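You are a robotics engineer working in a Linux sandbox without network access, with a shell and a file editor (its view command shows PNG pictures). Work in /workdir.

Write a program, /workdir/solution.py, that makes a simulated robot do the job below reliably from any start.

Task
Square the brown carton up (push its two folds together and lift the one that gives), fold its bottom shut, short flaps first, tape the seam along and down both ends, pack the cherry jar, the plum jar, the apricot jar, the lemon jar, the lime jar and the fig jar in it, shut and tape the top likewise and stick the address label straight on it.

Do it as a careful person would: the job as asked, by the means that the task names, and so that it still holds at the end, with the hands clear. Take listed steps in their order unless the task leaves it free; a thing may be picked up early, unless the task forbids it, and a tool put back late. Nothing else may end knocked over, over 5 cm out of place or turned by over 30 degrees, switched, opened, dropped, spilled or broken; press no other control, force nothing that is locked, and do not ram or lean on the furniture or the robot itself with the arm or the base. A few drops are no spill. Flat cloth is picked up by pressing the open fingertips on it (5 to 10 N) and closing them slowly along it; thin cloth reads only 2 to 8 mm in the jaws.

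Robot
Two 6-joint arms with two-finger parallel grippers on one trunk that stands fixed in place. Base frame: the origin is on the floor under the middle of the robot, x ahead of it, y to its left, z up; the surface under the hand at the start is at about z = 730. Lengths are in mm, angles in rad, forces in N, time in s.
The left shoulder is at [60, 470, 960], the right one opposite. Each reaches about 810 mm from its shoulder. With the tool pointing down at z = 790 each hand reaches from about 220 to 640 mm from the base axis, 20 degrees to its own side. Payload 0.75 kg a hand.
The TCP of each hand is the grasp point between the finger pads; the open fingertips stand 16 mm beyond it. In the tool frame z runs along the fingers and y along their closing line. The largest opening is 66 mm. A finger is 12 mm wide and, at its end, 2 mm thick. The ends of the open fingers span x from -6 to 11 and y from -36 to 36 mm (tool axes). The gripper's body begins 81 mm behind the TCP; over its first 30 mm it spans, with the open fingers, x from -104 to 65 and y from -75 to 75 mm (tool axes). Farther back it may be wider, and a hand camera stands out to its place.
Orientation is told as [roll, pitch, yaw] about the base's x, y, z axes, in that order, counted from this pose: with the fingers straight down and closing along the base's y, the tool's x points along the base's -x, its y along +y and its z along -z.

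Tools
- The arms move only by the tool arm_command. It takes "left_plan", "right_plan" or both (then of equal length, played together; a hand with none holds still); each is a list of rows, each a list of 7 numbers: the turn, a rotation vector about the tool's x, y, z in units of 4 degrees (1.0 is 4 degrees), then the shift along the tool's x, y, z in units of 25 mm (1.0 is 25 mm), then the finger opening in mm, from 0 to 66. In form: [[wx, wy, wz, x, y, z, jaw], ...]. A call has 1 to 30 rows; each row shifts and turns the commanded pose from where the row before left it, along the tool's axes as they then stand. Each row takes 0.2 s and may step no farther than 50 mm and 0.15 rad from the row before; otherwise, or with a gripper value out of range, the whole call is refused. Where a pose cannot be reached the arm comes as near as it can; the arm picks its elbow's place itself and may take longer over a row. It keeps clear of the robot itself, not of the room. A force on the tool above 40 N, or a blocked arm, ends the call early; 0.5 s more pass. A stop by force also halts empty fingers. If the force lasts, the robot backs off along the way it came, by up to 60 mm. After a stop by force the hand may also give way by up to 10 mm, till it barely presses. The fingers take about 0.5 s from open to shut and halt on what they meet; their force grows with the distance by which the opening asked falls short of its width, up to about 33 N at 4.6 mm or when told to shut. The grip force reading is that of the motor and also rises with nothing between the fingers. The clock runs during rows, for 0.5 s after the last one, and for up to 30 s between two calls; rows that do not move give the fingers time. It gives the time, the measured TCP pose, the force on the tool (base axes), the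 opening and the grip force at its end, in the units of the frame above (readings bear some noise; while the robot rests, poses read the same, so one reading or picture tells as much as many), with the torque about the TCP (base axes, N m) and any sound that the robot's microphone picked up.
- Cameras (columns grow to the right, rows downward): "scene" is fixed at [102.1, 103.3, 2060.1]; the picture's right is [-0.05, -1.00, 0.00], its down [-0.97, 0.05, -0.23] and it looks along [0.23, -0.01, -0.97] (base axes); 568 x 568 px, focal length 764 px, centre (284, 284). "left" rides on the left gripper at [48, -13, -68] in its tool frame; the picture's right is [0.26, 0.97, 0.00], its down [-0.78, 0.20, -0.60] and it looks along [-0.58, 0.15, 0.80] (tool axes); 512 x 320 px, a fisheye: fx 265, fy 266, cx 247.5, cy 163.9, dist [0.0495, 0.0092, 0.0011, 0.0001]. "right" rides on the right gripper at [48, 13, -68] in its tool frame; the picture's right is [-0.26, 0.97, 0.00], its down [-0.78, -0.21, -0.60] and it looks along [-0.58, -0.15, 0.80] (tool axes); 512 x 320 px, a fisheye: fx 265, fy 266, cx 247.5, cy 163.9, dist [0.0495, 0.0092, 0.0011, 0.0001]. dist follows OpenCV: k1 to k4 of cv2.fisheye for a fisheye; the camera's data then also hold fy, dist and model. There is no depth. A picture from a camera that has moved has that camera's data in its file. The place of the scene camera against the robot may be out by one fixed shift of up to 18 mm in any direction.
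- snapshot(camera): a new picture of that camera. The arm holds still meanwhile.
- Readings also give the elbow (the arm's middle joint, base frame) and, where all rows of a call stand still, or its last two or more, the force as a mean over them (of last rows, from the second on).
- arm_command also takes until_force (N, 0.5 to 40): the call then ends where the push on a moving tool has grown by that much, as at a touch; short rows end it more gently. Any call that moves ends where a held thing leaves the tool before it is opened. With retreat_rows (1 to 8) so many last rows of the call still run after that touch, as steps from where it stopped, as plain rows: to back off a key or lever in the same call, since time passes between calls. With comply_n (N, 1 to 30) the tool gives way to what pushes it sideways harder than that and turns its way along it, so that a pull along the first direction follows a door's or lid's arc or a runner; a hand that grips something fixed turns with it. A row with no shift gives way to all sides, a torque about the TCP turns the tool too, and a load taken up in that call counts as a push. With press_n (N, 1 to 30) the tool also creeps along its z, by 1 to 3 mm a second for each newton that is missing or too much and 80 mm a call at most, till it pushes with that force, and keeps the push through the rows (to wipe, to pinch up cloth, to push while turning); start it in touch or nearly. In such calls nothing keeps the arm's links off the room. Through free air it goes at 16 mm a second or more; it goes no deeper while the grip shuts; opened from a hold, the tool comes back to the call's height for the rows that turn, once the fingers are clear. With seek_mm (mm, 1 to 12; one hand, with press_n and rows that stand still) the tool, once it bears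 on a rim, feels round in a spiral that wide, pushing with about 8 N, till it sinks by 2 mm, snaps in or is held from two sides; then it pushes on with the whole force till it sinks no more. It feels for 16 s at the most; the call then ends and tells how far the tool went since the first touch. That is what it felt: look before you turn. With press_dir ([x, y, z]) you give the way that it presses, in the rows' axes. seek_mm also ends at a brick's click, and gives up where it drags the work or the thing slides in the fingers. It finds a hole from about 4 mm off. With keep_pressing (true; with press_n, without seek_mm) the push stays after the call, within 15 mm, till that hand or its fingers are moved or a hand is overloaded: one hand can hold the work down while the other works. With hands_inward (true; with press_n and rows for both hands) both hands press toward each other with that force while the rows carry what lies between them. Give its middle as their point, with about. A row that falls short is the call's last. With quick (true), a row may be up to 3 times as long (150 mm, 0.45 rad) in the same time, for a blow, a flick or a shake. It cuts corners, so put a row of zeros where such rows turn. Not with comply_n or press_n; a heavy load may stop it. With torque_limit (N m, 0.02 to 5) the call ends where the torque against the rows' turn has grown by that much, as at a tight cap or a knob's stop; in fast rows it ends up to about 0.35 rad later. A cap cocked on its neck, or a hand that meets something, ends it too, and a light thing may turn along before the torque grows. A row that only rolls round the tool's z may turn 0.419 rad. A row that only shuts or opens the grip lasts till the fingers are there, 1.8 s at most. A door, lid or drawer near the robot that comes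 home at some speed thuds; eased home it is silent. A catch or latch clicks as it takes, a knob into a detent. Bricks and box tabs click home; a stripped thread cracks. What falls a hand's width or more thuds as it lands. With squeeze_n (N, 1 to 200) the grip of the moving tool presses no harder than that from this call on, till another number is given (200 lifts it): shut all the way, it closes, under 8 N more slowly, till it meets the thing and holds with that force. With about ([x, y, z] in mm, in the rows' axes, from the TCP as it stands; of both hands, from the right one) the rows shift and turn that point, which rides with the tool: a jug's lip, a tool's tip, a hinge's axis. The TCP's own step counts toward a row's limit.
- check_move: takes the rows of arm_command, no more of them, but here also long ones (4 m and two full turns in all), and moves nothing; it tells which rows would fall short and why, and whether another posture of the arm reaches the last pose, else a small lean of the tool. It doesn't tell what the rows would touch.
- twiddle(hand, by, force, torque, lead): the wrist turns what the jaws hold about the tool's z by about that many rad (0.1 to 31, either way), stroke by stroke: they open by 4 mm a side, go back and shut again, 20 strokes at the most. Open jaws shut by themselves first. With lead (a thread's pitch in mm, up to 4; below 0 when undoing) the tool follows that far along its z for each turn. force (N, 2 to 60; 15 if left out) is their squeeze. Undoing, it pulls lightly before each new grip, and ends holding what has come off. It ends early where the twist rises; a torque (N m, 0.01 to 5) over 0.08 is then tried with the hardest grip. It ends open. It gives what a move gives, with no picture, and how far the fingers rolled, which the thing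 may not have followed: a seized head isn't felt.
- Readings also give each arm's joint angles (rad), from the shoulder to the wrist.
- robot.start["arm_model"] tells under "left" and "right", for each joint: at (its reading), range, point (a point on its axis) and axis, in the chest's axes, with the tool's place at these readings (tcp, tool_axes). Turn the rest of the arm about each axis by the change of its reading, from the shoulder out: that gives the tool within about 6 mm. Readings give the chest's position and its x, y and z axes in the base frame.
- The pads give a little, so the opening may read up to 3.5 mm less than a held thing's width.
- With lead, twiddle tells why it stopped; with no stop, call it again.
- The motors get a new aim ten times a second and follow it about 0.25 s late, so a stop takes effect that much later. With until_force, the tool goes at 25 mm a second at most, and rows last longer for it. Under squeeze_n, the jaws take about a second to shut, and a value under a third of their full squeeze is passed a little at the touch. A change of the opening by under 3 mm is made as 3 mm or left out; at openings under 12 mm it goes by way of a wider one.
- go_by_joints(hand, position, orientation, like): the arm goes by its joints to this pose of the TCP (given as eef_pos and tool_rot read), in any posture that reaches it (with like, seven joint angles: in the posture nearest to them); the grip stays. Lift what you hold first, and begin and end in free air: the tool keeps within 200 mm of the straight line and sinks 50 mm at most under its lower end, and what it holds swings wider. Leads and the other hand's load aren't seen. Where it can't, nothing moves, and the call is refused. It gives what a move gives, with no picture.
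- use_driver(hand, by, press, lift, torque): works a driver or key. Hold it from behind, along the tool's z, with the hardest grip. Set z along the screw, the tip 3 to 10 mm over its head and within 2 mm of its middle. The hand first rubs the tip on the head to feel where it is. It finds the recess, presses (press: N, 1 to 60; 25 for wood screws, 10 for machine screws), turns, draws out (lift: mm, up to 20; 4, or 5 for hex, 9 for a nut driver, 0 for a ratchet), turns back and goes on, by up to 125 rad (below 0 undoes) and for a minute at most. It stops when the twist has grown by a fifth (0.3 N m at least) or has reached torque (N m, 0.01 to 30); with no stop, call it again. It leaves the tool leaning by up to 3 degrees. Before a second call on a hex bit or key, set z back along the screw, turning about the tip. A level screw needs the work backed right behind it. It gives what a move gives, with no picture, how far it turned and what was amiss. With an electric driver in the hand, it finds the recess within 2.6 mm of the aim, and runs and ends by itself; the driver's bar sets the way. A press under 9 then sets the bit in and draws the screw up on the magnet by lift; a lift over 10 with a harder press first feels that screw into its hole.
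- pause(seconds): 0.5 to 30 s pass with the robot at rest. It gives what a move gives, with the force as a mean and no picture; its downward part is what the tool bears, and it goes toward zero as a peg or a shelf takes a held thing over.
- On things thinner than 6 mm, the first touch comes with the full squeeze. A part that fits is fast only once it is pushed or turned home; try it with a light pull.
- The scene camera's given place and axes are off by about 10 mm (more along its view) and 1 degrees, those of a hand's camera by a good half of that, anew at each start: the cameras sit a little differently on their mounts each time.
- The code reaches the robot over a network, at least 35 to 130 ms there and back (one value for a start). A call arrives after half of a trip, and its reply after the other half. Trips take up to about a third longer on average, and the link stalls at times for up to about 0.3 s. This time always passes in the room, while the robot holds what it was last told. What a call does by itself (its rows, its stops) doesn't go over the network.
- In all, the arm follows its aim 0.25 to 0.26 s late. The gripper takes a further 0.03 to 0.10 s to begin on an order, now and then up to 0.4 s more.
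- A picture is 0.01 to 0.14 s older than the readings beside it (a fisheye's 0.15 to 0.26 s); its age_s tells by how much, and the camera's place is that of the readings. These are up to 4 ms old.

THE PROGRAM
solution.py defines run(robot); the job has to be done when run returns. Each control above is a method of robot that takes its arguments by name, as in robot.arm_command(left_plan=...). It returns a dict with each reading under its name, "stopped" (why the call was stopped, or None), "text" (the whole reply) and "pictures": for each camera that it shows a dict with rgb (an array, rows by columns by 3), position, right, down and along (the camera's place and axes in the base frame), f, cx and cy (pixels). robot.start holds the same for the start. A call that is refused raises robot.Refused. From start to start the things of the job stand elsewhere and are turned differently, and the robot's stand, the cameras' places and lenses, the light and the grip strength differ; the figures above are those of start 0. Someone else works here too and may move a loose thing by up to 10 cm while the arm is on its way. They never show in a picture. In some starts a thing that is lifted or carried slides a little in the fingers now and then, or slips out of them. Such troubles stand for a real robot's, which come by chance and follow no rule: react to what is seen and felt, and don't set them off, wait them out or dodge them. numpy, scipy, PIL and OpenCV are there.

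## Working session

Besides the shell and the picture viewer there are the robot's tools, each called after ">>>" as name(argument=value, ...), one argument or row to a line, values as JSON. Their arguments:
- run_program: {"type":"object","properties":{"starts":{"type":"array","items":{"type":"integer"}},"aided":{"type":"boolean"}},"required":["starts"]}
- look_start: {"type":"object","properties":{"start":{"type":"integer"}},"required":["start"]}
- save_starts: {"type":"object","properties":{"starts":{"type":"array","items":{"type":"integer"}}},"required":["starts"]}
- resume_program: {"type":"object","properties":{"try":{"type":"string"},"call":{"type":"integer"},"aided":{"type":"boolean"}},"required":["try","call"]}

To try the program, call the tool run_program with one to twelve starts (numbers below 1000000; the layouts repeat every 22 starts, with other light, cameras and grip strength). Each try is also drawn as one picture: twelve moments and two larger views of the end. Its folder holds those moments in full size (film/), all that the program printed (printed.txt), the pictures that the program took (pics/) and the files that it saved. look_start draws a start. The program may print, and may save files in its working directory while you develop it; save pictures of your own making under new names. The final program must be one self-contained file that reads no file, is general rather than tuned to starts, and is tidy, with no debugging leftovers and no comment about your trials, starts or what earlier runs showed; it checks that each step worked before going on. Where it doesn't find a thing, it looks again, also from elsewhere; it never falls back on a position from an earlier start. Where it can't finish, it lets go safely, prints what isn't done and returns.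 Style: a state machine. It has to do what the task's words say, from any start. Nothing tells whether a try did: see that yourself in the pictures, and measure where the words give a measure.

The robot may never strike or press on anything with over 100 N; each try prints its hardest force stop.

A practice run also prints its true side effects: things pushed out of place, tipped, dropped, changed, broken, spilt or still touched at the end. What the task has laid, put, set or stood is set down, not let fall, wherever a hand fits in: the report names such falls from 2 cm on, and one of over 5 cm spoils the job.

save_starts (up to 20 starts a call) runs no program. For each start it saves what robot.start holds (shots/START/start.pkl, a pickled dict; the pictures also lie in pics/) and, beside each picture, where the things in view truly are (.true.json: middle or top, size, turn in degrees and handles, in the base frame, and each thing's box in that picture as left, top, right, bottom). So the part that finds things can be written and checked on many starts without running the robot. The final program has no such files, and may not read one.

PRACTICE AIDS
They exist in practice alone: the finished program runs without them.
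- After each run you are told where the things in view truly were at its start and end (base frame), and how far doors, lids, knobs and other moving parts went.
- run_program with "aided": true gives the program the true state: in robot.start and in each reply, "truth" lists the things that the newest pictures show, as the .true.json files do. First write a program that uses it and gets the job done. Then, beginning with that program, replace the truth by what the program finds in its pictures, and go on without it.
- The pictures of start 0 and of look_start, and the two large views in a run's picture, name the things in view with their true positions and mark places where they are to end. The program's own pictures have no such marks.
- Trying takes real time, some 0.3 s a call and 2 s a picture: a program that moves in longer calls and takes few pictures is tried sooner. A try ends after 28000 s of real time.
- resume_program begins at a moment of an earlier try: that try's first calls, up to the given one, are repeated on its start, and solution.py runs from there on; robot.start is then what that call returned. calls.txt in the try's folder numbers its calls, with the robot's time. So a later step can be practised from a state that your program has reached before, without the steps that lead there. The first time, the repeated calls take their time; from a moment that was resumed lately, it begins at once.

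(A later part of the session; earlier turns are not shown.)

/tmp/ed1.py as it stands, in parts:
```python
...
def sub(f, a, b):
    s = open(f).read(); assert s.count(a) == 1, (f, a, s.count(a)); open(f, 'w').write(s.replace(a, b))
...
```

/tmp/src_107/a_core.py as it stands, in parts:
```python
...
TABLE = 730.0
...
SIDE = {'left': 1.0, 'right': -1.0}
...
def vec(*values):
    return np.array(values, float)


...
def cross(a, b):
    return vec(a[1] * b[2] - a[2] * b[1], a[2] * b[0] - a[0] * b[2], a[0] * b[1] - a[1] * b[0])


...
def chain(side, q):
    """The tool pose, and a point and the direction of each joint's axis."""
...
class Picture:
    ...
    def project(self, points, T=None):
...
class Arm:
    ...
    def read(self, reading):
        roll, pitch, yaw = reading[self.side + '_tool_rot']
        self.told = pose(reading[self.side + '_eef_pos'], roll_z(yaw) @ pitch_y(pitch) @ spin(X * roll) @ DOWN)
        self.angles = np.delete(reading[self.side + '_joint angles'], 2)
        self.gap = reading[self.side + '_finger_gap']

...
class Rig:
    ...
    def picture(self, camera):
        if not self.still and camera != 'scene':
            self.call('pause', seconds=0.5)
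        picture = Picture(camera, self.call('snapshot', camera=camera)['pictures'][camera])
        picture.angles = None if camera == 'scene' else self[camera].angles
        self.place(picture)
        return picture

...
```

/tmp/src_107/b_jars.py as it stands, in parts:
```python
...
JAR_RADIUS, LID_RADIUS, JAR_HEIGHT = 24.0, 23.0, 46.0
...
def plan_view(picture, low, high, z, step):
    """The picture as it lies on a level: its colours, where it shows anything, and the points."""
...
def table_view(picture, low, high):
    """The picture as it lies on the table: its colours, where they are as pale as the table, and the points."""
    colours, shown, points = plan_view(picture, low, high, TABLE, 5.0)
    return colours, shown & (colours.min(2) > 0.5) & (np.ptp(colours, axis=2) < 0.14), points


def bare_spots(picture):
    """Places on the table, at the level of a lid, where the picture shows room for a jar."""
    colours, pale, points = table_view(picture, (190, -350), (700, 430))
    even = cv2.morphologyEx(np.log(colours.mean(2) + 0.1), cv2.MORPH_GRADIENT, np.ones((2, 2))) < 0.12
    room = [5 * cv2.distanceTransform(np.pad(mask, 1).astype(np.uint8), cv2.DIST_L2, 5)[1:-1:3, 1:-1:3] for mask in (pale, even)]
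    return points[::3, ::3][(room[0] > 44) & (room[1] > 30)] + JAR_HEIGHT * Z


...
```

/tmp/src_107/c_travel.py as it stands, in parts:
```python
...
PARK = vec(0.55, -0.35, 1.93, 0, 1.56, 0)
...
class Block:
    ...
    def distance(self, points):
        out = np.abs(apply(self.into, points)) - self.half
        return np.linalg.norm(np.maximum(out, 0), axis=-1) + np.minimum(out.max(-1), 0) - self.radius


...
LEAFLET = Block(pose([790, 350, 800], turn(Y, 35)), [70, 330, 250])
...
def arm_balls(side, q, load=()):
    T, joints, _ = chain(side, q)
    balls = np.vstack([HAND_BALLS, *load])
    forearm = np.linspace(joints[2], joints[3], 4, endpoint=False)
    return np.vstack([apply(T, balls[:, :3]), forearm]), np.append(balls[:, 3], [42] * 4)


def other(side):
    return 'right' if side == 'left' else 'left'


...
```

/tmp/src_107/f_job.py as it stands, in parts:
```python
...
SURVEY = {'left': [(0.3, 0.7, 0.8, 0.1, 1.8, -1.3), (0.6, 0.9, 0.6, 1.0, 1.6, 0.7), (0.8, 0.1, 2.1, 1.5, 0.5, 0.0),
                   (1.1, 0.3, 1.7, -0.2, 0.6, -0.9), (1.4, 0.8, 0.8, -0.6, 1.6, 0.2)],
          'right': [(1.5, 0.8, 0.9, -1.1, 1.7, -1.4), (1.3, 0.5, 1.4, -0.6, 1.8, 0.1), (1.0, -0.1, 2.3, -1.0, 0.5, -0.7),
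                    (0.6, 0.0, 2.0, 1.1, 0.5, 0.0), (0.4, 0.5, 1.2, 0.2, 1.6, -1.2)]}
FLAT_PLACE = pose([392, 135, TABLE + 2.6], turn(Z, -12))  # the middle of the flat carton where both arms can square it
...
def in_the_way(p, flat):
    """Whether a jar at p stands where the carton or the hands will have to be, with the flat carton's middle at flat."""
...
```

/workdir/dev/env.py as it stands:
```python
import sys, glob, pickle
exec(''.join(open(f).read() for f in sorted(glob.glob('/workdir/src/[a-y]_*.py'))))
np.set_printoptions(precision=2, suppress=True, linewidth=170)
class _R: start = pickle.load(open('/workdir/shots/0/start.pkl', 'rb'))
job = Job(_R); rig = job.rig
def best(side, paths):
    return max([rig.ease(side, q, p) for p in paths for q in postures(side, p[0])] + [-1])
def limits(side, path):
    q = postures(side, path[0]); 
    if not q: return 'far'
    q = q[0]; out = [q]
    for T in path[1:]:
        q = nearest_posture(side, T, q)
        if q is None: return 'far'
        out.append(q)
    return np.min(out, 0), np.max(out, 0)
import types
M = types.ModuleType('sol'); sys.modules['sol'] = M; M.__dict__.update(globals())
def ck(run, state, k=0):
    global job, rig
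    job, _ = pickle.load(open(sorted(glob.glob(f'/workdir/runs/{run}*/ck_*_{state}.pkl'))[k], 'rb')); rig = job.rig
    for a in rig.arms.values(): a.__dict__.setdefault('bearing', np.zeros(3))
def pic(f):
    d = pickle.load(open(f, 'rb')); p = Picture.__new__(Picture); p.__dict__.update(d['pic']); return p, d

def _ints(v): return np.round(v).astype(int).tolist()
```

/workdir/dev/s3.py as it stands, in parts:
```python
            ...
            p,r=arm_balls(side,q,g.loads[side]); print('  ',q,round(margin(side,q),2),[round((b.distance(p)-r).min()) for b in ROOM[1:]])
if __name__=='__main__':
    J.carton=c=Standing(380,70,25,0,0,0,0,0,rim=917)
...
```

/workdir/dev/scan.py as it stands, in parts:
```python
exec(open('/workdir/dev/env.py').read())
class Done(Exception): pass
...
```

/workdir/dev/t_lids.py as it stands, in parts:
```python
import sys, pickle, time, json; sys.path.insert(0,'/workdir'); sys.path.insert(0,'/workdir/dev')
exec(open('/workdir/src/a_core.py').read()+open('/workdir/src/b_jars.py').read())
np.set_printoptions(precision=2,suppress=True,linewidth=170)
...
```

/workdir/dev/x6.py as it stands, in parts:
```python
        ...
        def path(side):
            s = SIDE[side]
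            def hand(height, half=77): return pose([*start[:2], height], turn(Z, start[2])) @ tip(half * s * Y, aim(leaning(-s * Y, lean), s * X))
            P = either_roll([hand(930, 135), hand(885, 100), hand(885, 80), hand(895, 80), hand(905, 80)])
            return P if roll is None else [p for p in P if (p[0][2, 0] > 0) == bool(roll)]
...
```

```bash
cd /workdir; sed -n 95,232p src/a_core.py; sed -n 110,197p src/c_travel.py; cat runs/107_start168/pics/040_scene.json | head -c 900
```

```text
def about(p, axis, deg):
    R = turn(axis, deg)
    return pose(np.asarray(p) - R @ p, R)


def aim(z, y):
    """Tool axes with the fingers along z, closing as nearly as may be along y."""
    z = unit(z)
    y = unit(np.asarray(y, float) - z * np.dot(y, z))
    return np.column_stack([cross(y, z), y, z])


def leaning(d, deg):
    """The direction that leans from straight down toward the level direction d."""
    return unit(d) * sin(deg) - Z * cos(deg)


def tip(p, R):
    """The tool pose that has its fingertips at p."""
    return pose(np.asarray(p, float) - 16 * R[:, 2], R)


def blend(A, B, t):
    return pose(A[:3, 3] + t * (B[:3, 3] - A[:3, 3]), A[:3, :3] @ spin(t * rotvec(A[:3, :3].T @ B[:3, :3])))


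def apart(A, B):
    """Distance and angle (degrees) between two poses."""
    return np.linalg.norm(A[:3, 3] - B[:3, 3]), math.degrees(np.linalg.norm(rotvec(A[:3, :3].T @ B[:3, :3])))


def steps(A, B, mm, deg):
    distance, angle = apart(A, B)
    return max(1, math.ceil(max(distance / mm, angle / deg) - 1e-6))


def between(A, B, n):
    return [blend(A, B, (i + 1) / n) for i in range(n)]


class Trouble(Exception):
    """A step did not work out."""


class OutOfReach(Trouble):
    """An arm cannot do what was planned; nothing has moved."""


class Stopped(Trouble):
    """A move was cut short."""


# ---------------------------------------------------------------- kinematics

RANGE = np.array([[-3.054, 3.054], [-1.815, 1.221], [0.35, 3.106], [-3.054, 3.054], [-1.832, 2.199], [-3.054, 3.054]])
UPPER_ARM, FOREARM, HAND, ELBOW_BEND = 305.94, 300.0, 200.0, 0.1974
PLAY = np.radians([0.22, 1.05, 0.52, 0.17, 0.26, 0.24])  # friction lets a joint trail its aim by this much
SAG = np.radians([0, 0.3, 0.1, 0, 0, 0])
STIFFNESS = vec(200, 185, 400, 65, 250, 30)  # N m / rad


def shoulder(side):
    return vec(60, 470 * SIDE[side], 960)


def roll_z(a):
    c, s = math.cos(a), math.sin(a)
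    return np.array([[c, -s, 0], [s, c, 0], [0, 0, 1]])


def pitch_y(a):
    c, s = math.cos(a), math.sin(a)
    return np.array([[c, 0, s], [0, 1, 0], [-s, 0, c]])


def chain(side, q):
    """The tool pose, and a point and the direction of each joint's axis."""
    s, base = -SIDE[side], shoulder(side)
    waist = roll_z(s * q[0])
    elbow = base + waist @ pitch_y(q[1] + ELBOW_BEND)[:, 2] * UPPER_ARM
    fore = waist @ pitch_y(q[1] + q[2]) @ roll_z(s * q[3])
    wrist = elbow + fore[:, 2] * FOREARM
    R = fore @ pitch_y(q[4]) @ roll_z(s * q[5])
    axes = [s * Z, waist[:, 1], waist[:, 1], s * fore[:, 2], fore[:, 1], s * R[:, 2]]
    return pose(wrist + R[:, 2] * HAND, R), np.array([base, base, elbow, wrist, wrist, wrist]), np.array(axes)


def forward(side, q):
    return chain(side, q)[0]


def jacobian(side, q):
    """How the TCP shifts (m) and turns with each joint."""
    T, points, axes = chain(side, q)
    return np.vstack([np.cross(axes, T[:3, 3] - points).T / 1000, axes.T])


def postures(side, T):
    """The two sets of joint angles that give the pose; none if it is too far."""
    s = -SIDE[side]
    w = T[:3, 3] - HAND * T[:3, 2] - shoulder(side)
    d = np.linalg.norm(w)
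    if not 20 < d < UPPER_ARM + FOREARM - 0.01:
        return []
    waist = math.atan2(w[1], w[0])
    lift = math.atan2(math.hypot(w[0], w[1]), w[2]) - math.acos((UPPER_ARM ** 2 + d ** 2 - FOREARM ** 2) / (2 * UPPER_ARM * d))
    bend = math.pi - math.acos((UPPER_ARM ** 2 + FOREARM ** 2 - d ** 2) / (2 * UPPER_ARM * FOREARM))
    M = (roll_z(waist) @ pitch_y(lift + bend)).T @ T[:3, :3]
    return [vec(s * waist, lift - ELBOW_BEND, bend + ELBOW_BEND, s * math.atan2(k * M[1, 2], k * M[0, 2]),
                k * math.acos(min(1, max(-1, M[2, 2]))), s * math.atan2(k * M[2, 1], -k * M[2, 0])) for k in (1, -1)]


def nearest_posture(side, T, q):
    options = postures(side, T)
    for option in options:
        option[[3, 5]] += 2 * math.pi * np.round((q - option)[[3, 5]] / (2 * math.pi))
    return min(options, key=lambda option: np.abs(option - q).sum(), default=None)


def wrist_bend(a, b):
    """On the step between two postures: the least bend of the wrist, and how much the hand swings about it."""
    first, last = (q[4] * vec(math.cos(q[3]), math.sin(q[3])) for q in (a, b))
    swing = last - first
    return np.linalg.norm(first + swing * np.clip(-first @ swing / (swing @ swing + 1e-12), 0, 1)), np.linalg.norm(swing)


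def hasty(a, b):
    """Whether the step between two postures is too long for one row; a nearly straight wrist needs very short ones."""
    bend, swing = wrist_bend(a, b)
    return np.abs(a - b).max() > 0.3 or bend < 0.13 and swing > 0.015


def margin(side, q):
    """Room (rad) to the joints' ends and, in like measure, before an elbow swings back to the trunk or out to the room's wall."""
    if q is None:
        return -1.0
    outward = -math.sin(q[0]) * math.sin(q[1] + ELBOW_BEND) * UPPER_ARM if side == 'left' and q[0] > 0 else 0
    return min(np.min(q - RANGE[:, 0]), np.min(RANGE[:, 1] - q), q[1] + 1.1, (60 - outward) / 100)

    def route(self, side, q):
        """The stops on the shortest way to a posture, where coming near to things counts as a long detour."""
        stops = np.array([self[side].goal, q, PARK, *self.vias(side, self[side].goal), *self.vias(side, q)])
        costs, checked = np.max(np.abs(stops[:, None] - stops) * (2, 2, 2, 1, 1, 1), axis=-1) + 0.1, set()
        while True:
            onward, way = dijkstra(costs, indices=1, return_predecessors=True)[1], [0]
            while way[-1] != 1:
                way.append(onward[way[-1]])
            fresh = {(min(leg), max(leg)) for leg in zip(way, way[1:])} - checked
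            if not fresh:
                return list(stops[way[1:]])
            for a, b in fresh:
                postures_on_leg = np.linspace(stops[a], stops[b], int(5 * costs[a, b]) + 5)
                costs[[a, b], [b, a]] *= 1 + np.mean([max(20 - self.clearance(side, p), 0) ** 2 for p in postures_on_leg]) / 10
            checked |= fresh

    def track(self, side, stops):
        """The postures, row by row, on the way through the stops."""
        track, pace = [self[side].goal], 0.65 if len(self.loads[side]) else 1.0
        for q in stops:
            n = max(steps(forward(side, track[-1]), forward(side, q), 42 * pace, 7.5 * pace), math.ceil(np.abs(q - track[-1]).max() / 0.2))
            track += list(np.linspace(track[-1], q, n + 1)[1:])
        return track[1:]

    def follow(self, side, stops, jaw):
        """Go through the stops. Rows cannot take the wrist through straight, so there it goes by its joints."""
        start, ahead = self[side].goal, []
        for stop in stops:
            if start[4] * stop[4] < 0:
                straight, bend = start + (stop - start) * start[4] / (start[4] - stop[4]), np.eye(6)[4] * np.sign(stop[4])
                self.play({side: self.track(side, ahead + [straight - 0.3 * bend])}, jaw, NO_PUSH)
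                self.go_by_joints(side, straight + 0.3 * bend)
                ahead = []
            start, ahead = stop, ahead + [stop]
        self.play({side: self.track(side, ahead)}, jaw, NO_PUSH)

    def travel(self, jaw=None, **goals):
        """Bring one hand or both to postures, keeping clear of the room and of each other."""
        if len(goals) == 2 and all(q[4] * self[side].goal[4] > 0 for side, q in goals.items()):
            tracks = {side: self.track(side, self.route(side, q)) for side, q in goals.items()}
            n = max(map(len, tracks.values()))
            tracks = {side: track + track[-1:] * (n - len(track)) for side, track in tracks.items()}
            apiece = min(self.clearance(side, q, PARK) for side in tracks for q in tracks[side])
            if min(self.clearance('left', a, b) for a, b in zip(tracks['left'], tracks['right'])) > min(15, apiece - 1):
                return self.play(tracks, jaw, NO_PUSH)
        for side in sorted(goals, key=lambda side: -self.clearance(side, goals[side])):
            self.follow(side, self.route(side, goals[side]), jaw)

    def begin(self, jaw=None, **choices):
        """Travel to the first pose of the best of each hand's paths. Gives the paths that were chosen."""
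        chosen = {side: self.entry(side, paths) for side, paths in choices.items()}
        self.travel(jaw, **{side: q for side, (q, _) in chosen.items()})
        self.settle(*chosen)
        return [path for _, path in chosen.values()]

    def park(self, *sides):
        goals = {side: PARK for side in sides or SIDE if np.abs(self[side].goal - PARK).max() > 0.05}
        if goals:
            self.travel(**goals)
        for side in sorted(self.unsure.intersection(goals)):
            self.go_by_joints(side, PARK)

    def peek(self, target, distance=360, tilts=(32, 44, 20, 56, 8, 68, -5)):
        """Pictures of a place from those of the empty hands that can have it in view above their open fingers."""
        goals = dict.fromkeys(SIDE, PARK)
        for side in SIDE:
            toward = unit((target - shoulder(side)) * (1, 1, 0))
            views = [pose(target - far * leaning(toward, tilt), aim(leaning(toward, tilt - 21), cross(Z, toward)))
                     for far in (distance, 0.8 * distance) for tilt in tilts]
            goals[side] = next((q for T in views for q in postures(side, T)[:1]
                                if self.ease(side, q, [T]) > 0.15 and self.clearance(side, q, goals[other(side)]) > 25), PARK)
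        self.travel(66, **goals)
        return [self.picture(side) for side in SIDE if goals[side] is not PARK]

    def back_off(self, side, away):
        """Draw a hand away from whatever it touches, and then up, as far as it goes with ease."""
        arm = self[side]
        home = unit((shoulder(side) - arm.aimed[:3, 3]) * (1, 1, 0))
        firsts = [shifted(arm.aimed, share * away + inward * home) for share, inward in ((1, 0), (0.6, 0), (0.6, 15), (0.3, 25))]
        paths = [[first, shifted(first, rise * Z + inward * home)] for first in firsts for rise in (100, 50, 10) for inward in (0, 35)]
        with suppress(OutOfReach, Stopped):
            self.move(**{side: max(paths, key=lambda path: min(self.ease(side, arm.goal, path), 0.06))}, mm=15)


def either_roll(path):
    """A path, and the same with the fingers changing places."""
    return [list(path), [T @ pose(0 * Z, turn(Z, 180)) for T in path]]
{"position": [4.3, -565.7, 1738.6], "right": [0.729, -0.6845, 0.0], "down": [-0.5688, -0.6058, -0.5563], "along": [0.3808, 0.4056, -0.831], "f": 481.2, "cx": 284.0, "cy": 284.0, "age_s": 0.097}
```

```bash
cd /workdir; cat > /tmp/v.py <<'EOF'
exec(open('/workdir/dev/env.py').read())
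import json, os
def load(d, n, cam='scene'):
    j = json.load(open(f'{d}/pics/{n:03d}_{cam}.json')); j['rgb'] = cv2.imread(f'{d}/pics/{n:03d}_{cam}.png')[..., ::-1]
    return Picture(cam, j)
def scenes(d): return sorted(int(os.path.basename(f)[:-10]) for f in glob.glob(d + '/pics/*_scene.png'))
def body(side, q):
    T, joints, _ = chain(side, q)
    pts, radii = arm_balls(side, q)
    return np.vstack([pts, np.linspace(joints[0], joints[2], 6), np.linspace(joints[2], joints[3], 8)]), np.concatenate([radii, [55] * 6, [42] * 8])
if __name__ == '__main__':
    ims = []
    for d in sys.argv[1:]:
        d = 'runs/' + d; ns = scenes(d); p = load(d, ns[8]); im = p.rgb[..., ::-1].copy()
        im = cv2.resize(im, None, fx=1.4, fy=1.4)
        for s in bare_spots(p): cv2.circle(im, tuple((1.4 * p.project(s - JAR_HEIGHT * Z)).astype(int)), 2, (0, 0, 255), -1)
        for side in SIDE:
            for c, r in zip(*body(side, PARK)):
                z = (c - p.T[:3, 3]) @ p.T[:3, 2]
                if z > 50: cv2.circle(im, tuple((1.4 * p.project(c)).astype(int)), int(1.4 * r * p.focal[0] / z), (0, 255, 0), 1)
        cv2.putText(im, d, (4, 14), 0, 0.5, (0, 255, 255), 1); ims.append(im)
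    cv2.imwrite('/tmp/m.png', np.hstack(ims))
EOF
python3 /tmp/v.py 107_start168 107_start175; for s in 165 166 167 168 169 170 171 172 173 174 175 176; do python3 -c "
import json; j=json.load(open('runs/107_start$s/pics/003_scene.json')); print($s, j['position'], j['along'], j['f'])"; done
```

```text
165 [203.4, -1.6, 1731.3] [0.2808, 0.041, -0.9589] 592.6
166 [269.5, 195.7, 1759.0] [0.2085, -0.0874, -0.9741] 436.4
167 [211.0, 72.5, 1759.1] [0.0994, 0.0045, -0.995] 566.2
168 [4.3, -565.7, 1738.6] [0.3808, 0.4056, -0.831] 481.2
169 [-43.2, 124.0, 2017.4] [0.3691, 0.0003, -0.9294] 780.3
170 [212.3, 115.2, 1711.1] [0.17, -0.048, -0.9843] 567.5
171 [244.3, 98.1, 1778.5] [0.096, -0.0351, -0.9948] 511.6
172 [79.4, 80.9, 1758.9] [0.2724, -0.0158, -0.9621] 625.7
173 [7.7, -147.1, 2048.9] [0.3305, 0.2338, -0.9144] 780.3
174 [42.7, 177.9, 2076.0] [0.2576, -0.0409, -0.9654] 780.3
175 [189.5, 546.1, 2051.9] [0.2371, -0.2507, -0.9386] 714.6
176 [248.9, 225.1, 1726.2] [0.1598, -0.1307, -0.9785] 458.4
```

View /tmp/m.png

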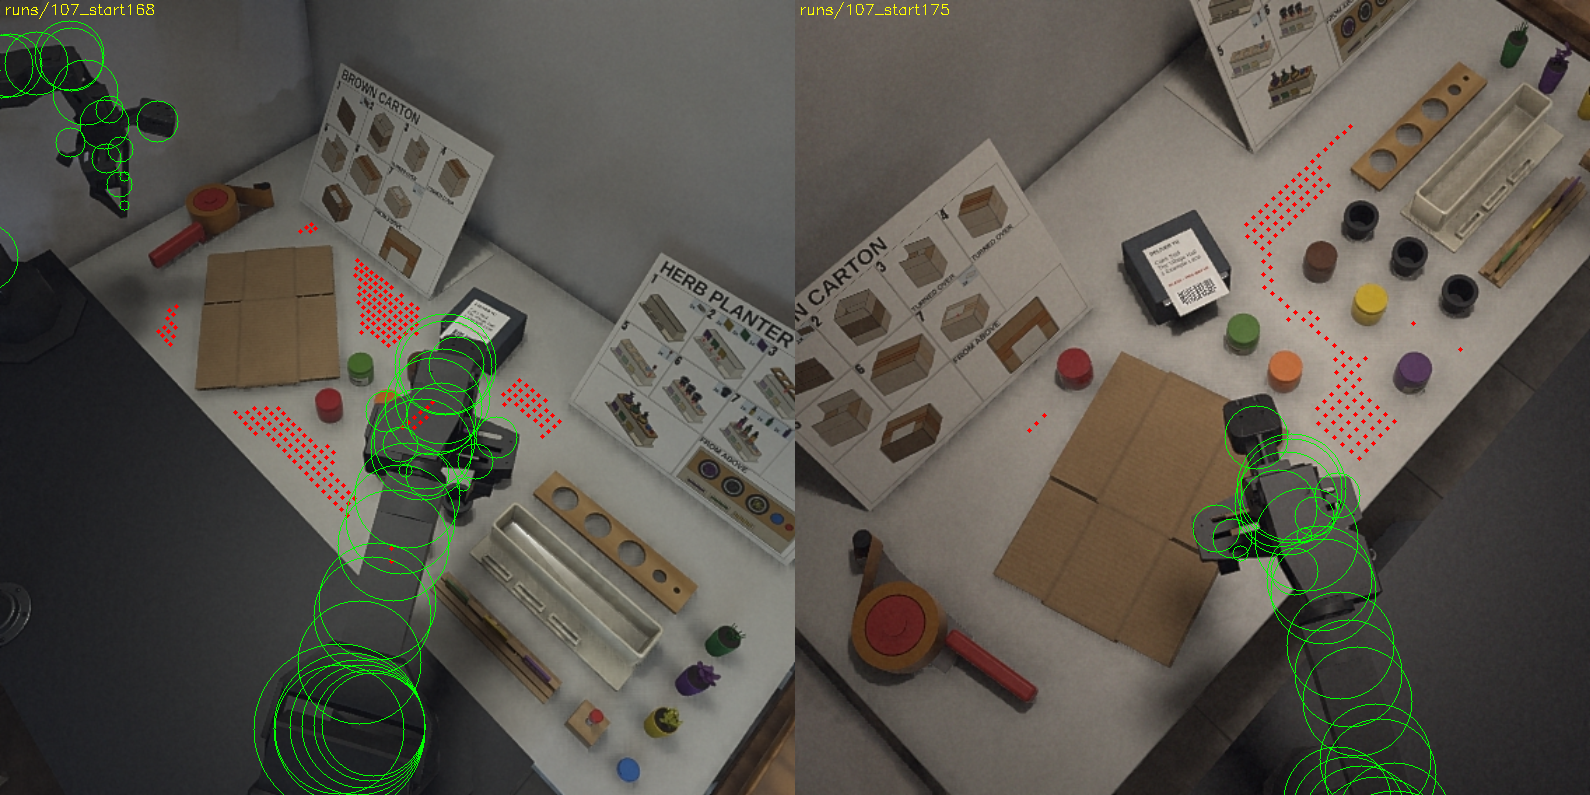

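```bash
cd /workdir; cat dev/dry.py; grep -n "table_view\|bare_spots\|plan_view\|\.angles" src/*.py dev/harness.py
```

```text
"""dry run of solution.py on a kinematic stand-in"""
import sys, pickle, time
sys.path.insert(0, '/workdir/dev')
exec(compile(open('/tmp/dry_solution.py').read(), 'solution.py', 'exec'))
from layouts import flat, true_things
DRY = True; st = int(sys.argv[1]) if len(sys.argv) > 1 else 0
c, yaw, a, b = flat(st); DRY_FLAT = (*(c + 75 * b), yaw, 2)
PLAY[:] = 0; SAG[:] = 0; STIFFNESS[:] = 1e9
class Fake:
    class Refused(Exception): pass
    def __init__(s):
        s.start = pickle.load(open(f'/workdir/shots/{st}/start.pkl', 'rb')); s.start.pop('truth', None); s.t = 0; s.q = {k: np.delete(s.start[k + '_joint angles'], 2) for k in SIDE}; s.jaw = {k: 66 for k in SIDE}; s.worst = {}
    def reply(s):
        r = dict(s.start, text='', stopped=None, time=s.t)
        for k in SIDE:
            T = forward(k, s.q[k]); R = T[:3, :3] @ DOWN
            r.update({k + '_eef_pos': T[:3, 3], k + '_joint angles': np.insert(s.q[k], 2, 0), k + '_finger_gap': s.jaw[k], k + '_tool_rot': [math.atan2(R[2, 1], R[2, 2]), -math.asin(np.clip(R[2, 0], -1, 1)), math.atan2(R[1, 0], R[0, 0])]})
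        return r
    def arm_command(s, **p):
        plans = {k: p[k + '_plan'] for k in SIDE if k + '_plan' in p}; n = len(next(iter(plans.values()))); s.t += 0.2 * n + 0.7
        for i in range(n):
            for k, rows in plans.items():
                r = rows[i]; q = nearest_posture(k, forward(k, s.q[k]) @ pose(np.array(r[3:6]) * 25, spin(np.radians(r[:3]) * 4)), s.q[k]); s.q[k] = q; s.jaw[k] = r[6]
                w = s.worst.setdefault(G.state, {}); w[k] = min(w.get(k, 9), margin(k, q)); pts, rad = arm_balls(k, q)
                w['room'] = min(w.get('room', 999), min((bl.distance(pts[2:]) - rad[2:] + (50 if j == 0 else 0)).min() for j, bl in enumerate((TABLE_TOP, STAND, LEAFLET, WALL))))
            (p1, r1), (p2, r2) = [arm_balls(k, s.q[k]) for k in SIDE]; w['arms'] = min(w.get('arms', 999), (np.linalg.norm(p1[:, None] - p2, axis=-1) - r1[:, None] - r2).min()); w['t'] = s.t
        return s.reply()
    def go_by_joints(s, hand, like, **k): s.q[hand] = np.delete(like, 2); s.t += 2; return s.reply()
    def pause(s, seconds): s.t += seconds; return s.reply()
    def snapshot(s, camera): return s.reply()
def calibrate(rig, pictures): return {k: vec(*true_things(st)[k + ' jar']['centre'][:2], LID_LEVEL) for k in JARS if k + ' jar' in true_things(st)}
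_init = Job.__init__
def _i(self, robot):
    global G, JOB; _init(self, robot); G = self.rig; JOB = self
Job.__init__ = _i
exec(open('/workdir/dev/dry_stubs.py').read())
class Clutter:
    def __init__(s, *a): y = {21: -185, 3: -285, 14: -285}.get(st, -335); s.b = Block(pose([430, y, 740]), [110, 2, 10], 28)
    def distance(s, p): return s.b.distance(p)
if len(sys.argv) > 2 and sys.argv[2].isdigit():
    rng = np.random.default_rng(int(sys.argv[2]) * 100 + st); TAB, _ = pickle.load(open('/tmp/tab.pkl', 'rb')); _cal = calibrate
    def calibrate(rig, pictures):
        for a in rig.arms.values(): a.offset = np.radians(rng.normal(size=6) * (1.1, 0.3, 0.4, 3.2, 1.4, 3.0)); a.restart()
        return _cal(rig, pictures)
    _st = Job.step; FAST = 'fast' in sys.argv
    if FAST: JARS = []; Job.follow_jars = lambda s: None; Traveller.route = lambda s, side, q: [q]
    def _st3(self, state):
        if FAST and state == 'draw_near' and self.visits[state, 1] == 1: self.jars = {'x': vec(600, -300, 776)}; self.clear_away = lambda h: False
        if FAST and state == 'pack': self.jars = {}; return self.next_state()
        key = state, self.seams, getattr(self.carton, 'rim', 0)
        if state in ('square', 'stand', 'fold_short', 'fold_long', 'fold_last', 'press_long', 'fetch_gun', 'flip', 'raise_long', 'fold_over', 'fetch_label') or state in ('crease', 'spread', 'pack') and self.visits[state, self.seams] == 1:
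            V = np.array(TAB[key]); V = V[np.abs(V[:, :3] - np.median(V[:, :3], 0)).max(1) < 35]; v = self.carton.values.copy(); v[:4] = V[rng.integers(len(V))][:4] + rng.normal(size=4) * (2, 2, 0.7, 0.3) * (3 if FAST and state != 'square' else 1)
            self.expect(self.carton.changed(v))
        return _st(self, state)
    Job.step = _st3
LOG = []; import faulthandler; faulthandler.dump_traceback_later(190, exit=True)
_log = lambda *a: (LOG.append(str(a[0]).split()[0]), a[0] == 'TROUBLE' and print(*a, np.round(JOB.carton.values[:4]), {k: np.round(np.degrees(x.offset)).tolist() for k, x in G.arms.items()}))
R = Fake(); t0 = time.time(); run(R)
if 'v' in sys.argv:
    for k, w in R.worst.items(): print(f'{k:12s}', ' '.join(f'{a}={b:.2f}' if a in SIDE else f'{a}={b:.0f}' for a, b in w.items()))
print(f"start {st}: {G.state} t={R.t:.0f} jar moves {getattr(R, 'moves', 0)} slides {LOG.count('slide')} cpu {time.time() - t0:.0f}", {k: (round(w['room']), round(w['arms'])) for k, w in R.worst.items() if w['room'] < -5 or w['arms'] < -10})
src/a_core.py:286:        self.angles = np.delete(reading[self.side + '_joint angles'], 2)
src/a_core.py:296:        return self.angles + self.offset
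src/a_core.py:300:        return self.corrected(self.told, self.angles)
src/a_core.py:356:        picture.angles = None if camera == 'scene' else self[camera].angles
src/a_core.py:365:            picture.T = forward(arm.side, picture.angles + arm.offset) @ MOUNT[arm.side] @ arm.mount
src/b_jars.py:22:def plan_view(picture, low, high, z, step):
src/b_jars.py:35:    colours, shown, points = plan_view(picture, low, high, z, step)
src/b_jars.py:101:def table_view(picture, low, high):
src/b_jars.py:103:    colours, shown, points = plan_view(picture, low, high, TABLE, 5.0)
src/b_jars.py:107:def bare_spots(picture):
src/b_jars.py:109:    colours, pale, points = table_view(picture, (190, -350), (700, 430))
src/d_carton.py:157:    views = [plan_view(picture, (100, -400), (800, 700), middle_of(guess)[2], 8.0) for picture in pictures]
src/d_fallen.py:12:        _, pale, (points, *_) = zip(*[table_view(picture, (120, -520), (860, 560)) for picture in pictures])
src/e_gun.py:90:    colours, shown, points = plan_view(picture, (150, -300), (800, 900), GUN_LEVEL + 20, step)
src/e_label.py:51:    colours, shown, points = plan_view(picture, (360, -400), (840, 320), LABEL_LEVEL, step)
src/f_job.py:395:        spots = [spot for spot in bare_spots(self.scene) if LEAFLET.distance(spot) > 30
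dev/harness.py:31:                m = self[s]; q = nearest_posture(s, m.sent, m.angles)
dev/harness.py:32:                if q is not None: _log(f"     #{self.n} {s[0]} n{len(a[s + '_plan'])} lag{_ints((m.sent - m.told)[:3, 3])} {apart(m.sent, m.told)[1]:.0f}d dq{np.round(np.degrees(q - m.angles), 1).tolist()} F{_ints(r[s + '_force'])} g{m.gap:.1f}".replace(', ', ','))
```

```bash
cd /workdir; sed -n 30,74p src/d_fallen.py; sed -n 32,98p src/b_jars.py; sed -n 330,352p src/a_core.py
```

```text
    """From 0 to 1, how surely each pixel has a jar's colour."""
    tint, wanted = [(c - c.mean(-1, keepdims=True)) / (c.mean(-1, keepdims=True) + 0.05) for c in (colours, np.array(LID_COLOURS[name]))]
    along = tint @ unit(wanted)
    across = np.linalg.norm(tint - along[..., None] * unit(wanted), axis=2)
    return np.float32(np.clip((along - 1.5 * across - 0.5 * np.linalg.norm(wanted) + 0.19) / 0.12, 0, 1))


def lid_signs(view, jar):
    """How much a view speaks for the lid being where this pose has it: a dark groove runs below it, and no paper label."""
    eye = unit(apply(inv(jar), view.origin))
    rim = (JAR_RADIUS - 1) * CIRCLE[(CIRCLE @ unit(eye * (1, 1, 0)) > 0.4) & (CIRCLE[:, 0] < 0.1)]
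    colours = sample(view.colours, np.array([view.project(apply(jar, rim - depth * Z)) for depth in range(3, 20)]))
    strength = np.log(np.ptp(colours, axis=2) + 0.05)
    groove = np.minimum(strength[:-6], strength[6:]) - strength[3:-3]
    paper = (colours[8:15].min(2) > 0.4) & (np.ptp(colours[8:15], axis=2) < 0.2)
    return (np.clip(np.median(groove, axis=1)[1:7].max(), -0.03, 0.1) - 0.2 * np.median(paper.mean(0))) * max(1 - 2 * abs(eye[2]), 0.1)


def spot_loose(pictures, name, places, hiding):
    """The pose of a jar that stands or lies at one of the places, or None. What the hiding solids cover tells nothing."""
    def views_of(centre, reach, scale):
        views = [View(picture, centre, reach, scale) for picture in pictures]
        return [(view, (is_tinted(view.colours, name) - np.float32(0.25)) * (view.shown & (view.draw(hiding) == 0))) for view in views]

    def score(jar):
        total, ends = 0, [apply(jar, end) for end in JAR_ENDS]
        for view, tinted in views:
            image = view.draw([np.vstack(ends), ends[int(apply(inv(jar), view.origin)[2] < -JAR_HEIGHT / 2)]])
            total += view.area_support(image > 0, tinted) + 3 * view.edge_support(image)
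        return total

    def fit(model, yaw):
        return model(*climb(lambda values: score(model(*values)), vec(*middle[:2], yaw), np.diag([3.0, 3, 6]), (1, 0.5, 0.2)))

    centre = places.mean(0)
    tints = [(view, np.maximum(tinted, 0)) for view, tinted in views_of(centre, np.abs(places - centre).max() + 90, 2)]
    blobs = [(view, cv2.blur(tinted, (22, 22)) - 1.5 * cv2.blur(tinted, (60, 60))) for view, tinted in tints]
    cover = sum(sample(blob, view.project(places)[None], cv2.BORDER_CONSTANT)[0] for view, blob in blobs)
    if cover.max() < 0.12:
        return None
    middle = places[np.argmax(cover)]
    views = views_of(middle, 55, 0.7)
    jar = max([fit(standing_pose, 0), *[fit(fallen_pose, yaw) for yaw in range(0, 180, 30)]], key=score)
    turned = about(apply(jar, -JAR_HEIGHT / 2 * Z), Z, 180) @ jar
    return jar if jar[2, 2] > 0.5 else max((jar, turned), key=lambda jar: sum(lid_signs(view, jar) for view, _ in views))
def lid_candidates(picture, low, high, z):
    """Places where an even, coloured disc of a lid's size stands out from all that is round it."""
    step = 2.0
    colours, shown, points = plan_view(picture, low, high, z, step)
    image = np.log(cv2.GaussianBlur(colours, (0, 0), 0.8) + 0.08)
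    disc = cv2.circle(np.zeros((19, 19), np.float32), (9, 9), 9, 1.0, -1)
    disc /= disc.sum()
    mean = cv2.filter2D(image, -1, disc)
    spread = np.sqrt(np.maximum(cv2.filter2D(image * image, -1, disc) - mean * mean, 0).sum(-1))
    contrast = [np.linalg.norm(np.roll(image, np.round(14 * level(a)[:2]).astype(int), (0, 1)) - mean, axis=-1)
                for a in range(0, 360, 20)]
    score = np.percentile(contrast, 15, axis=0) / (spread + 0.04) * shown * (np.ptp(mean, axis=-1) > 0.06)
    peaks = (score == cv2.dilate(score, np.ones((15, 15), np.uint8))) & (score > 1.0)
    return points[peaks][np.argsort(-score[peaks])[:14]]


def trace_lid(picture, centre):
    """Fit the lid's rim near a guess; its near half may not show against the jar. Gives its middle and its colour, or None."""
    image = balanced(picture)
    angles = np.radians(np.arange(0, 360, 9))
    ways = np.stack([np.cos(angles), np.sin(angles), 0 * angles], -1)
    terms = np.stack([np.cos(angles), np.sin(angles), 1 + 0 * angles, np.cos(2 * angles), np.sin(2 * angles)], -1)
    radii, far = np.arange(12, 34, 0.5), ways @ unit(centre - picture.T[:3, 3]) > -0.1
    for _ in range(3):
        pixels = picture.project(centre + ways[:, None] * radii[:, None])
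        profile = sample(image, pixels)
        inner = sum(np.roll(profile[:, :8].mean(1, keepdims=True), k, 0) for k in (-1, 0, 1)) / 3
        change = np.linalg.norm(profile - inner, axis=-1) / (np.linalg.norm(inner, axis=-1) + 1e-3)
        slope = cv2.GaussianBlur(np.gradient(change, axis=1), (7, 1), 1.0)
        onset = radii[np.argmax(slope / (0.12 + change) * np.exp(-0.5 * ((radii - LID_RADIUS) / 7) ** 2), axis=1), None]
        slope = np.where(np.abs(radii - onset - 1) <= 3, slope, 0)
        peak = np.maximum(slope - 0.6 * slope.max(1, keepdims=True), 1e-9)
        rim = peak @ radii / peak.sum(1) - LID_RADIUS
        seen = picture.shows(pixels[:, 24]) & (slope.max(1) > 0.006)
        weight = trust = seen * np.minimum(slope.max(1) / 0.03, 1)
        for _ in range(6):
            normal = terms.T * weight @ terms + np.diag([0.01, 0.01, 0.5, 3, 3])
            fit = np.linalg.solve(normal, terms.T * weight @ rim)
            miss = rim - terms @ fit
            weight = trust / (1 + (miss / 0.8) ** 2)
        centre = centre + vec(fit[0], fit[1], 0)
    good = seen & (np.abs(miss) < 1.3)
    if max(good.mean(), good[far].mean() - 0.1) > 0.72 and abs(fit[2]) < 3.5 and np.hypot(*fit[:2]) < 2:
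        return centre, np.median(profile[:, :6].reshape(-1, 3), axis=0)
    return None


def lid_misfit(colour, name):
    """How badly a colour fits that of a jar's lid, in any light and under any glare; under 1 it fits."""
    parts = np.column_stack([LID_COLOURS[name], np.ones(3)])
    light, glare = np.clip(np.linalg.lstsq(parts, colour, rcond=None)[0], (0.15, -0.05), (1.5, 0.75))
    miss = np.linalg.norm(parts @ (light, glare) - colour) / (np.ptp(colour) + 0.1) + 0.06 * abs(math.log(light))
    return miss / 0.27 if np.ptp(colour) > 0.04 else 9.0


def lid_name(colour):
    return min(JARS, key=lambda name: lid_misfit(colour, name))


def find_lids(picture, low=(170, -380), high=(760, 480), z=LID_LEVEL):
    """The lids that a picture shows, as (middle, colour)."""
    found = []
    for guess in lid_candidates(picture, low, high, z):
        lid = trace_lid(picture, guess)
        if lid and lid_misfit(lid[1], lid_name(lid[1])) < 1 and all(np.linalg.norm(lid[0] - other) > 20 for other, _ in found):
            found.append(lid)
    return found
        self.robot, self.reading = robot, robot.start
        self.arms = {side: Arm(side, robot.start) for side in SIDE}
        self.scene_shift = np.eye(4)
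        self.heard, self.still = Counter(), True
        self.unsure = set()  # the arms whose commanded pose is known only roughly, since a stop

    def __getitem__(self, side):
        return self.arms[side]

    def call(self, name, **arguments):
        try:
            self.reading = getattr(self.robot, name)(**arguments)
        except self.robot.Refused as refusal:
            raise Trouble(f'{name} was refused: {refusal}') from refusal
        self.still = name == 'pause' or self.still and name == 'snapshot'
        if 'left_eef_pos' in self.reading:
            for arm in self.arms.values():
                arm.read(self.reading)
        self.heard.update({sound for sound in ('rip', 'snap') for line in self.reading['text'].split('\n')
                           if line.startswith('heard') and sound in line})
        return self.reading

    def picture(self, camera):
```

```bash
cd /workdir; cat > /tmp/e.py <<'EOF'
exec(open('/tmp/ed1.py').read())
A='/workdir/src/a_core.py'; B='/workdir/src/b_jars.py'; C='/workdir/src/c_travel.py'
sub(A,"        picture.angles = None if camera == 'scene' else self[camera].angles\n","        picture.angles = {side: arm.angles for side, arm in self.arms.items()}\n")
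sub(A,"picture.angles + arm.offset","picture.angles[arm.side] + arm.offset")
sub(B,"""    \"\"\"The picture as it lies on the table: its colours, where they are as pale as the table, and the points.\"\"\"
    colours, shown, points = plan_view(picture, low, high, TABLE, 5.0)
    return colours, shown & (colours.min(2) > 0.5) & (np.ptp(colours, axis=2) < 0.14), points
""","""    \"\"\"The picture as it lies on the table: its colours, where the pale table shows, and the points. An arm may look just as pale.\"\"\"
    colours, shown, points = plan_view(picture, low, high, TABLE, 5.0)
    return colours, shown & ~behind_arms(picture, points) & (colours.min(2) > 0.5) & (np.ptp(colours, axis=2) < 0.14), points
""")
sub(C,"def other(side):",'''def behind_arms(picture, points):
    """Which of the points the arms hid from the scene camera when it took the picture."""
    eye, hidden = picture.T[:3, 3], np.zeros(points.shape[:-1], bool)
    sights = (points - eye) / np.linalg.norm(points - eye, axis=-1, keepdims=True)
    for side, q in picture.angles.items():
        _, start, elbow, wrist, *_ = chain(side, q)[1]
        links = [(centre, 38) for end in (start, wrist) for centre in np.linspace(elbow, end, 9)]
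        for centre, radius in (*zip(*arm_balls(side, q)), *links):
            hidden |= np.linalg.norm(np.cross(sights, centre - eye), axis=-1) < radius
    return hidden


def other(side):''')
EOF
python3 /tmp/e.py; cat dev/dry_stubs.py | grep -n "bare_spots" -A8; ls runs | grep -c "^10[2-7]"; cat > /tmp/v2.py <<'EOF'
__name__ = 'x'
exec(open('/tmp/v.py').read())
_b = behind_arms
for d in sorted(glob.glob('runs/10[4-7]_*'), key=lambda d: int(d.split('start')[1]) % 22):
    ns = scenes(d)
    if len(ns) < 10: continue
    st = int(d.split('start')[1]); p = load(d, ns[8]); p.angles = dict.fromkeys(SIDE, PARK)
    behind_arms = lambda p, pts: np.zeros(pts.shape[:-1], bool); old = bare_spots(p); behind_arms = _b
    t0 = __import__('time').time(); new = bare_spots(p); dt = __import__('time').time() - t0
    on = _b(p, old - JAR_HEIGHT * Z).sum() if len(old) else 0
    good = lambda S: sum(not in_the_way(s, FLAT_PLACE) and LEAFLET.distance(s) > 30 for s in S)
    print(d, st % 22, 'spots', len(old), len(new), 'useful', good(old), good(new), 'on arm', on, np.round(p.T[:3, 3]), f'{dt:.2f}')
EOF
python3 /tmp/v2.py
```

```text
1:def bare_spots(picture):
2-    self = JOB; lo = {21: -125, 3: -225, 14: -225}.get(st, -275); out = []; B = feeder_blocks(self.label)
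3-    for x in range(260, 610, 15):
4-        for y in range(lo, 400, 15):
5-            p = vec(x, y, LID_LEVEL)
6-            if min(b.distance(p) for b in B) > 44 and self.carton.block().distance(vec(x, y, 735)) > 44: out.append(p)
7-    return out
8-def spot_label(picture):
9-    t = true_things(st).get('address label', {'centre': [600, -100, 805], 'yaw': -90}); return None if G.state == 'lay_label' else pose(t['centre'], turn(Z, t['yaw'] + 90))
64
runs/107_start176 0 spots 170 170 useful 141 141 on arm 0 [ 249.  225. 1726.] 0.03
runs/104_start132 0 spots 106 68 useful 95 63 on arm 34 [ 249.  262. 1720.] 0.03
runs/106_start154 0 spots 181 181 useful 143 143 on arm 0 [ 193.  193. 1718.] 0.03
runs/104_start133 1 spots 189 179 useful 77 67 on arm 0 [  47.  133. 1765.] 0.03
runs/106_start155 1 spots 150 150 useful 121 121 on arm 0 [ 176.  318. 1782.] 0.03
runs/106_start156 2 spots 178 176 useful 119 117 on arm 0 [  24. -333. 1884.] 0.03
runs/104_start134 2 spots 193 190 useful 139 139 on arm 0 [ 223.  307. 1723.] 0.03
runs/104_start135 3 spots 87 87 useful 73 73 on arm 0 [ 192. -628. 1204.] 0.03
runs/105_start135 3 spots 76 76 useful 58 58 on arm 0 [ 192. -628. 1204.] 0.03
runs/106_start157 3 spots 279 272 useful 182 175 on arm 0 [ 242.   78. 1722.] 0.03
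runs/106_start158 4 spots 142 142 useful 129 129 on arm 0 [ 233.  231. 1732.] 0.03
runs/104_start136 4 spots 216 216 useful 150 150 on arm 0 [  96.  304. 2050.] 0.03
runs/104_start137 5 spots 340 338 useful 134 134 on arm 0 [  62.   42. 2107.] 0.03
runs/106_start159 5 spots 196 196 useful 168 168 on arm 0 [  61.   96. 2106.] 0.03
runs/106_start160 6 spots 309 309 useful 292 292 on arm 0 [ 231.  354. 1699.] 0.03
runs/104_start138 6 spots 213 211 useful 105 103 on arm 0 [  69.  117. 1690.] 0.03
runs/104_start139 7 spots 145 145 useful 84 84 on arm 0 [ 167.  248. 1687.] 0.03
runs/106_start161 7 spots 260 260 useful 146 146 on arm 0 [ 248. -135. 1708.] 0.03
runs/106_start162 8 spots 279 279 useful 170 170 on arm 0 [ 172.   12. 1760.] 0.03
runs/104_start140 8 spots 182 182 useful 133 133 on arm 0 [ 102.  445. 2056.] 0.03
runs/106_start163 9 spots 261 261 useful 146 146 on arm 0 [ 248.    6. 1733.] 0.03
runs/104_start141 9 spots 217 216 useful 148 147 on arm 0 [ 126. -254. 2029.] 0.03
runs/106_start164 10 spots 237 237 useful 153 153 on arm 0 [ 246.  308. 1729.] 0.03
runs/104_start142 10 spots 328 328 useful 116 116 on arm 0 [ 222. -185. 1726.] 0.03
runs/105_start143 11 spots 321 319 useful 173 173 on arm 0 [ 294.  192. 1739.] 0.03
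runs/107_start165 11 spots 216 216 useful 178 178 on arm 0 [ 203.   -2. 1731.] 0.03
runs/105_start144 12 spots 276 276 useful 111 111 on arm 0 [ 273.  224. 1754.] 0.03
runs/107_start166 12 spots 261 261 useful 182 182 on arm 0 [ 270.  196. 1759.] 0.03
runs/107_start167 13 spots 319 318 useful 167 167 on arm 0 [ 211.   72. 1759.] 0.03
runs/105_start145 13 spots 365 365 useful 213 213 on arm 0 [  73. -123. 1702.] 0.03
runs/107_start168 14 spots 214 151 useful 137 85 on arm 18 [   4. -566. 1739.] 0.03
runs/105_start146 14 spots 208 206 useful 89 87 on arm 0 [ 177.  242. 1693.] 0.03
runs/105_start147 15 spots 178 168 useful 106 102 on arm 0 [ 234.   64. 1736.] 0.03
runs/107_start169 15 spots 197 197 useful 148 148 on arm 0 [ -43.  124. 2017.] 0.03
runs/105_start148 16 spots 217 217 useful 151 151 on arm 0 [ 122.  -98. 1673.] 0.03
runs/107_start170 16 spots 174 165 useful 141 134 on arm 0 [ 212.  115. 1711.] 0.03
runs/105_start149 17 spots 190 190 useful 143 143 on arm 0 [ 130.  337. 2082.] 0.03
runs/107_start171 17 spots 225 225 useful 191 191 on arm 0 [ 244.   98. 1778.] 0.03
runs/105_start150 18 spots 342 338 useful 209 205 on arm 0 [  66.   15. 1753.] 0.03
runs/107_start172 18 spots 249 244 useful 176 171 on arm 0 [  79.   81. 1759.] 0.03
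runs/107_start173 19 spots 240 240 useful 178 178 on arm 0 [   8. -147. 2049.] 0.03
runs/105_start151 19 spots 169 136 useful 122 93 on arm 14 [   6. -601. 1860.] 0.03
runs/107_start174 20 spots 238 238 useful 203 203 on arm 0 [  43.  178. 2076.] 0.03
runs/105_start152 20 spots 263 263 useful 179 179 on arm 0 [ 258.   28. 1770.] 0.03
runs/107_start175 21 spots 124 111 useful 59 59 on arm 0 [ 190.  546. 2052.] 0.03
runs/104_start131 21 spots 79 79 useful 37 37 on arm 0 [ 224. -310. 1572.] 0.03
runs/106_start153 21 spots 122 118 useful 54 54 on arm 0 [ 292.  431. 1734.] 0.03
runs/105_start131 21 spots 78 78 useful 38 38 on arm 0 [ 224. -310. 1572.] 0.03
```

```bash
cd /workdir; cat > /tmp/v3.py <<'EOF'
__name__ = 'x'
exec(open('/tmp/v.py').read())
_b = behind_arms; ims = []
for d in sorted(glob.glob('runs/10[4-7]_*'), key=lambda d: int(d.split('start')[1]) % 22):
    ns = scenes(d)
    if len(ns) < 10: continue
    P = [load(d, n) for n in ns[2:8]]
    for p, l, r in zip(P, SURVEY['left'] + [PARK], SURVEY['right'] + [PARK]): p.angles = {'left': vec(*l), 'right': vec(*r)}
    def strange():
        _, pale, (points, *_) = zip(*[table_view(picture, (120, -520), (860, 560)) for picture in P])
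        return cv2.morphologyEx((~np.any(pale, axis=0)).astype(np.uint8), cv2.MORPH_OPEN, np.ones((3, 3))) > 0, points
    behind_arms = lambda p, pts: np.zeros(pts.shape[:-1], bool); old, pts = strange(); behind_arms = _b; new, _ = strange()
    inside = (pts[..., 0] > 230) & (pts[..., 0] < 680) & (pts[..., 1] > -350) & (pts[..., 1] < 400)
    n = (new & ~old & inside).sum()
    if n > 25:
        print(d, n); im = np.zeros(old.shape + (3,), np.uint8) + 255; im[old] = 90; im[new & ~old] = (0, 0, 255); im[~inside] //= 2
        im = cv2.resize(im[::-1, ::-1], None, fx=2, fy=2, interpolation=0); cv2.putText(im, d[5:], (4, 14), 0, 0.5, (0, 255, 255), 1); ims.append(im)
while len(ims) % 3: ims.append(ims[0] * 0)
cv2.imwrite('/tmp/m.png', np.vstack([np.hstack(ims[i:i + 3]) for i in range(0, len(ims), 3)]))
EOF
python3 /tmp/v3.py
```

```text
runs/107_start176 50
runs/106_start154 40
runs/106_start155 93
runs/106_start156 215
runs/104_start134 30
runs/106_start157 29
runs/106_start158 66
runs/104_start137 53
runs/106_start159 34
runs/106_start160 111
runs/106_start161 42
runs/104_start140 207
runs/106_start163 27
runs/106_start164 98
runs/105_start144 86
runs/107_start166 35
runs/107_start168 497
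runs/105_start146 38
runs/107_start173 68
runs/105_start151 56
runs/107_start174 38
runs/107_start175 1009
runs/106_start153 1003
```

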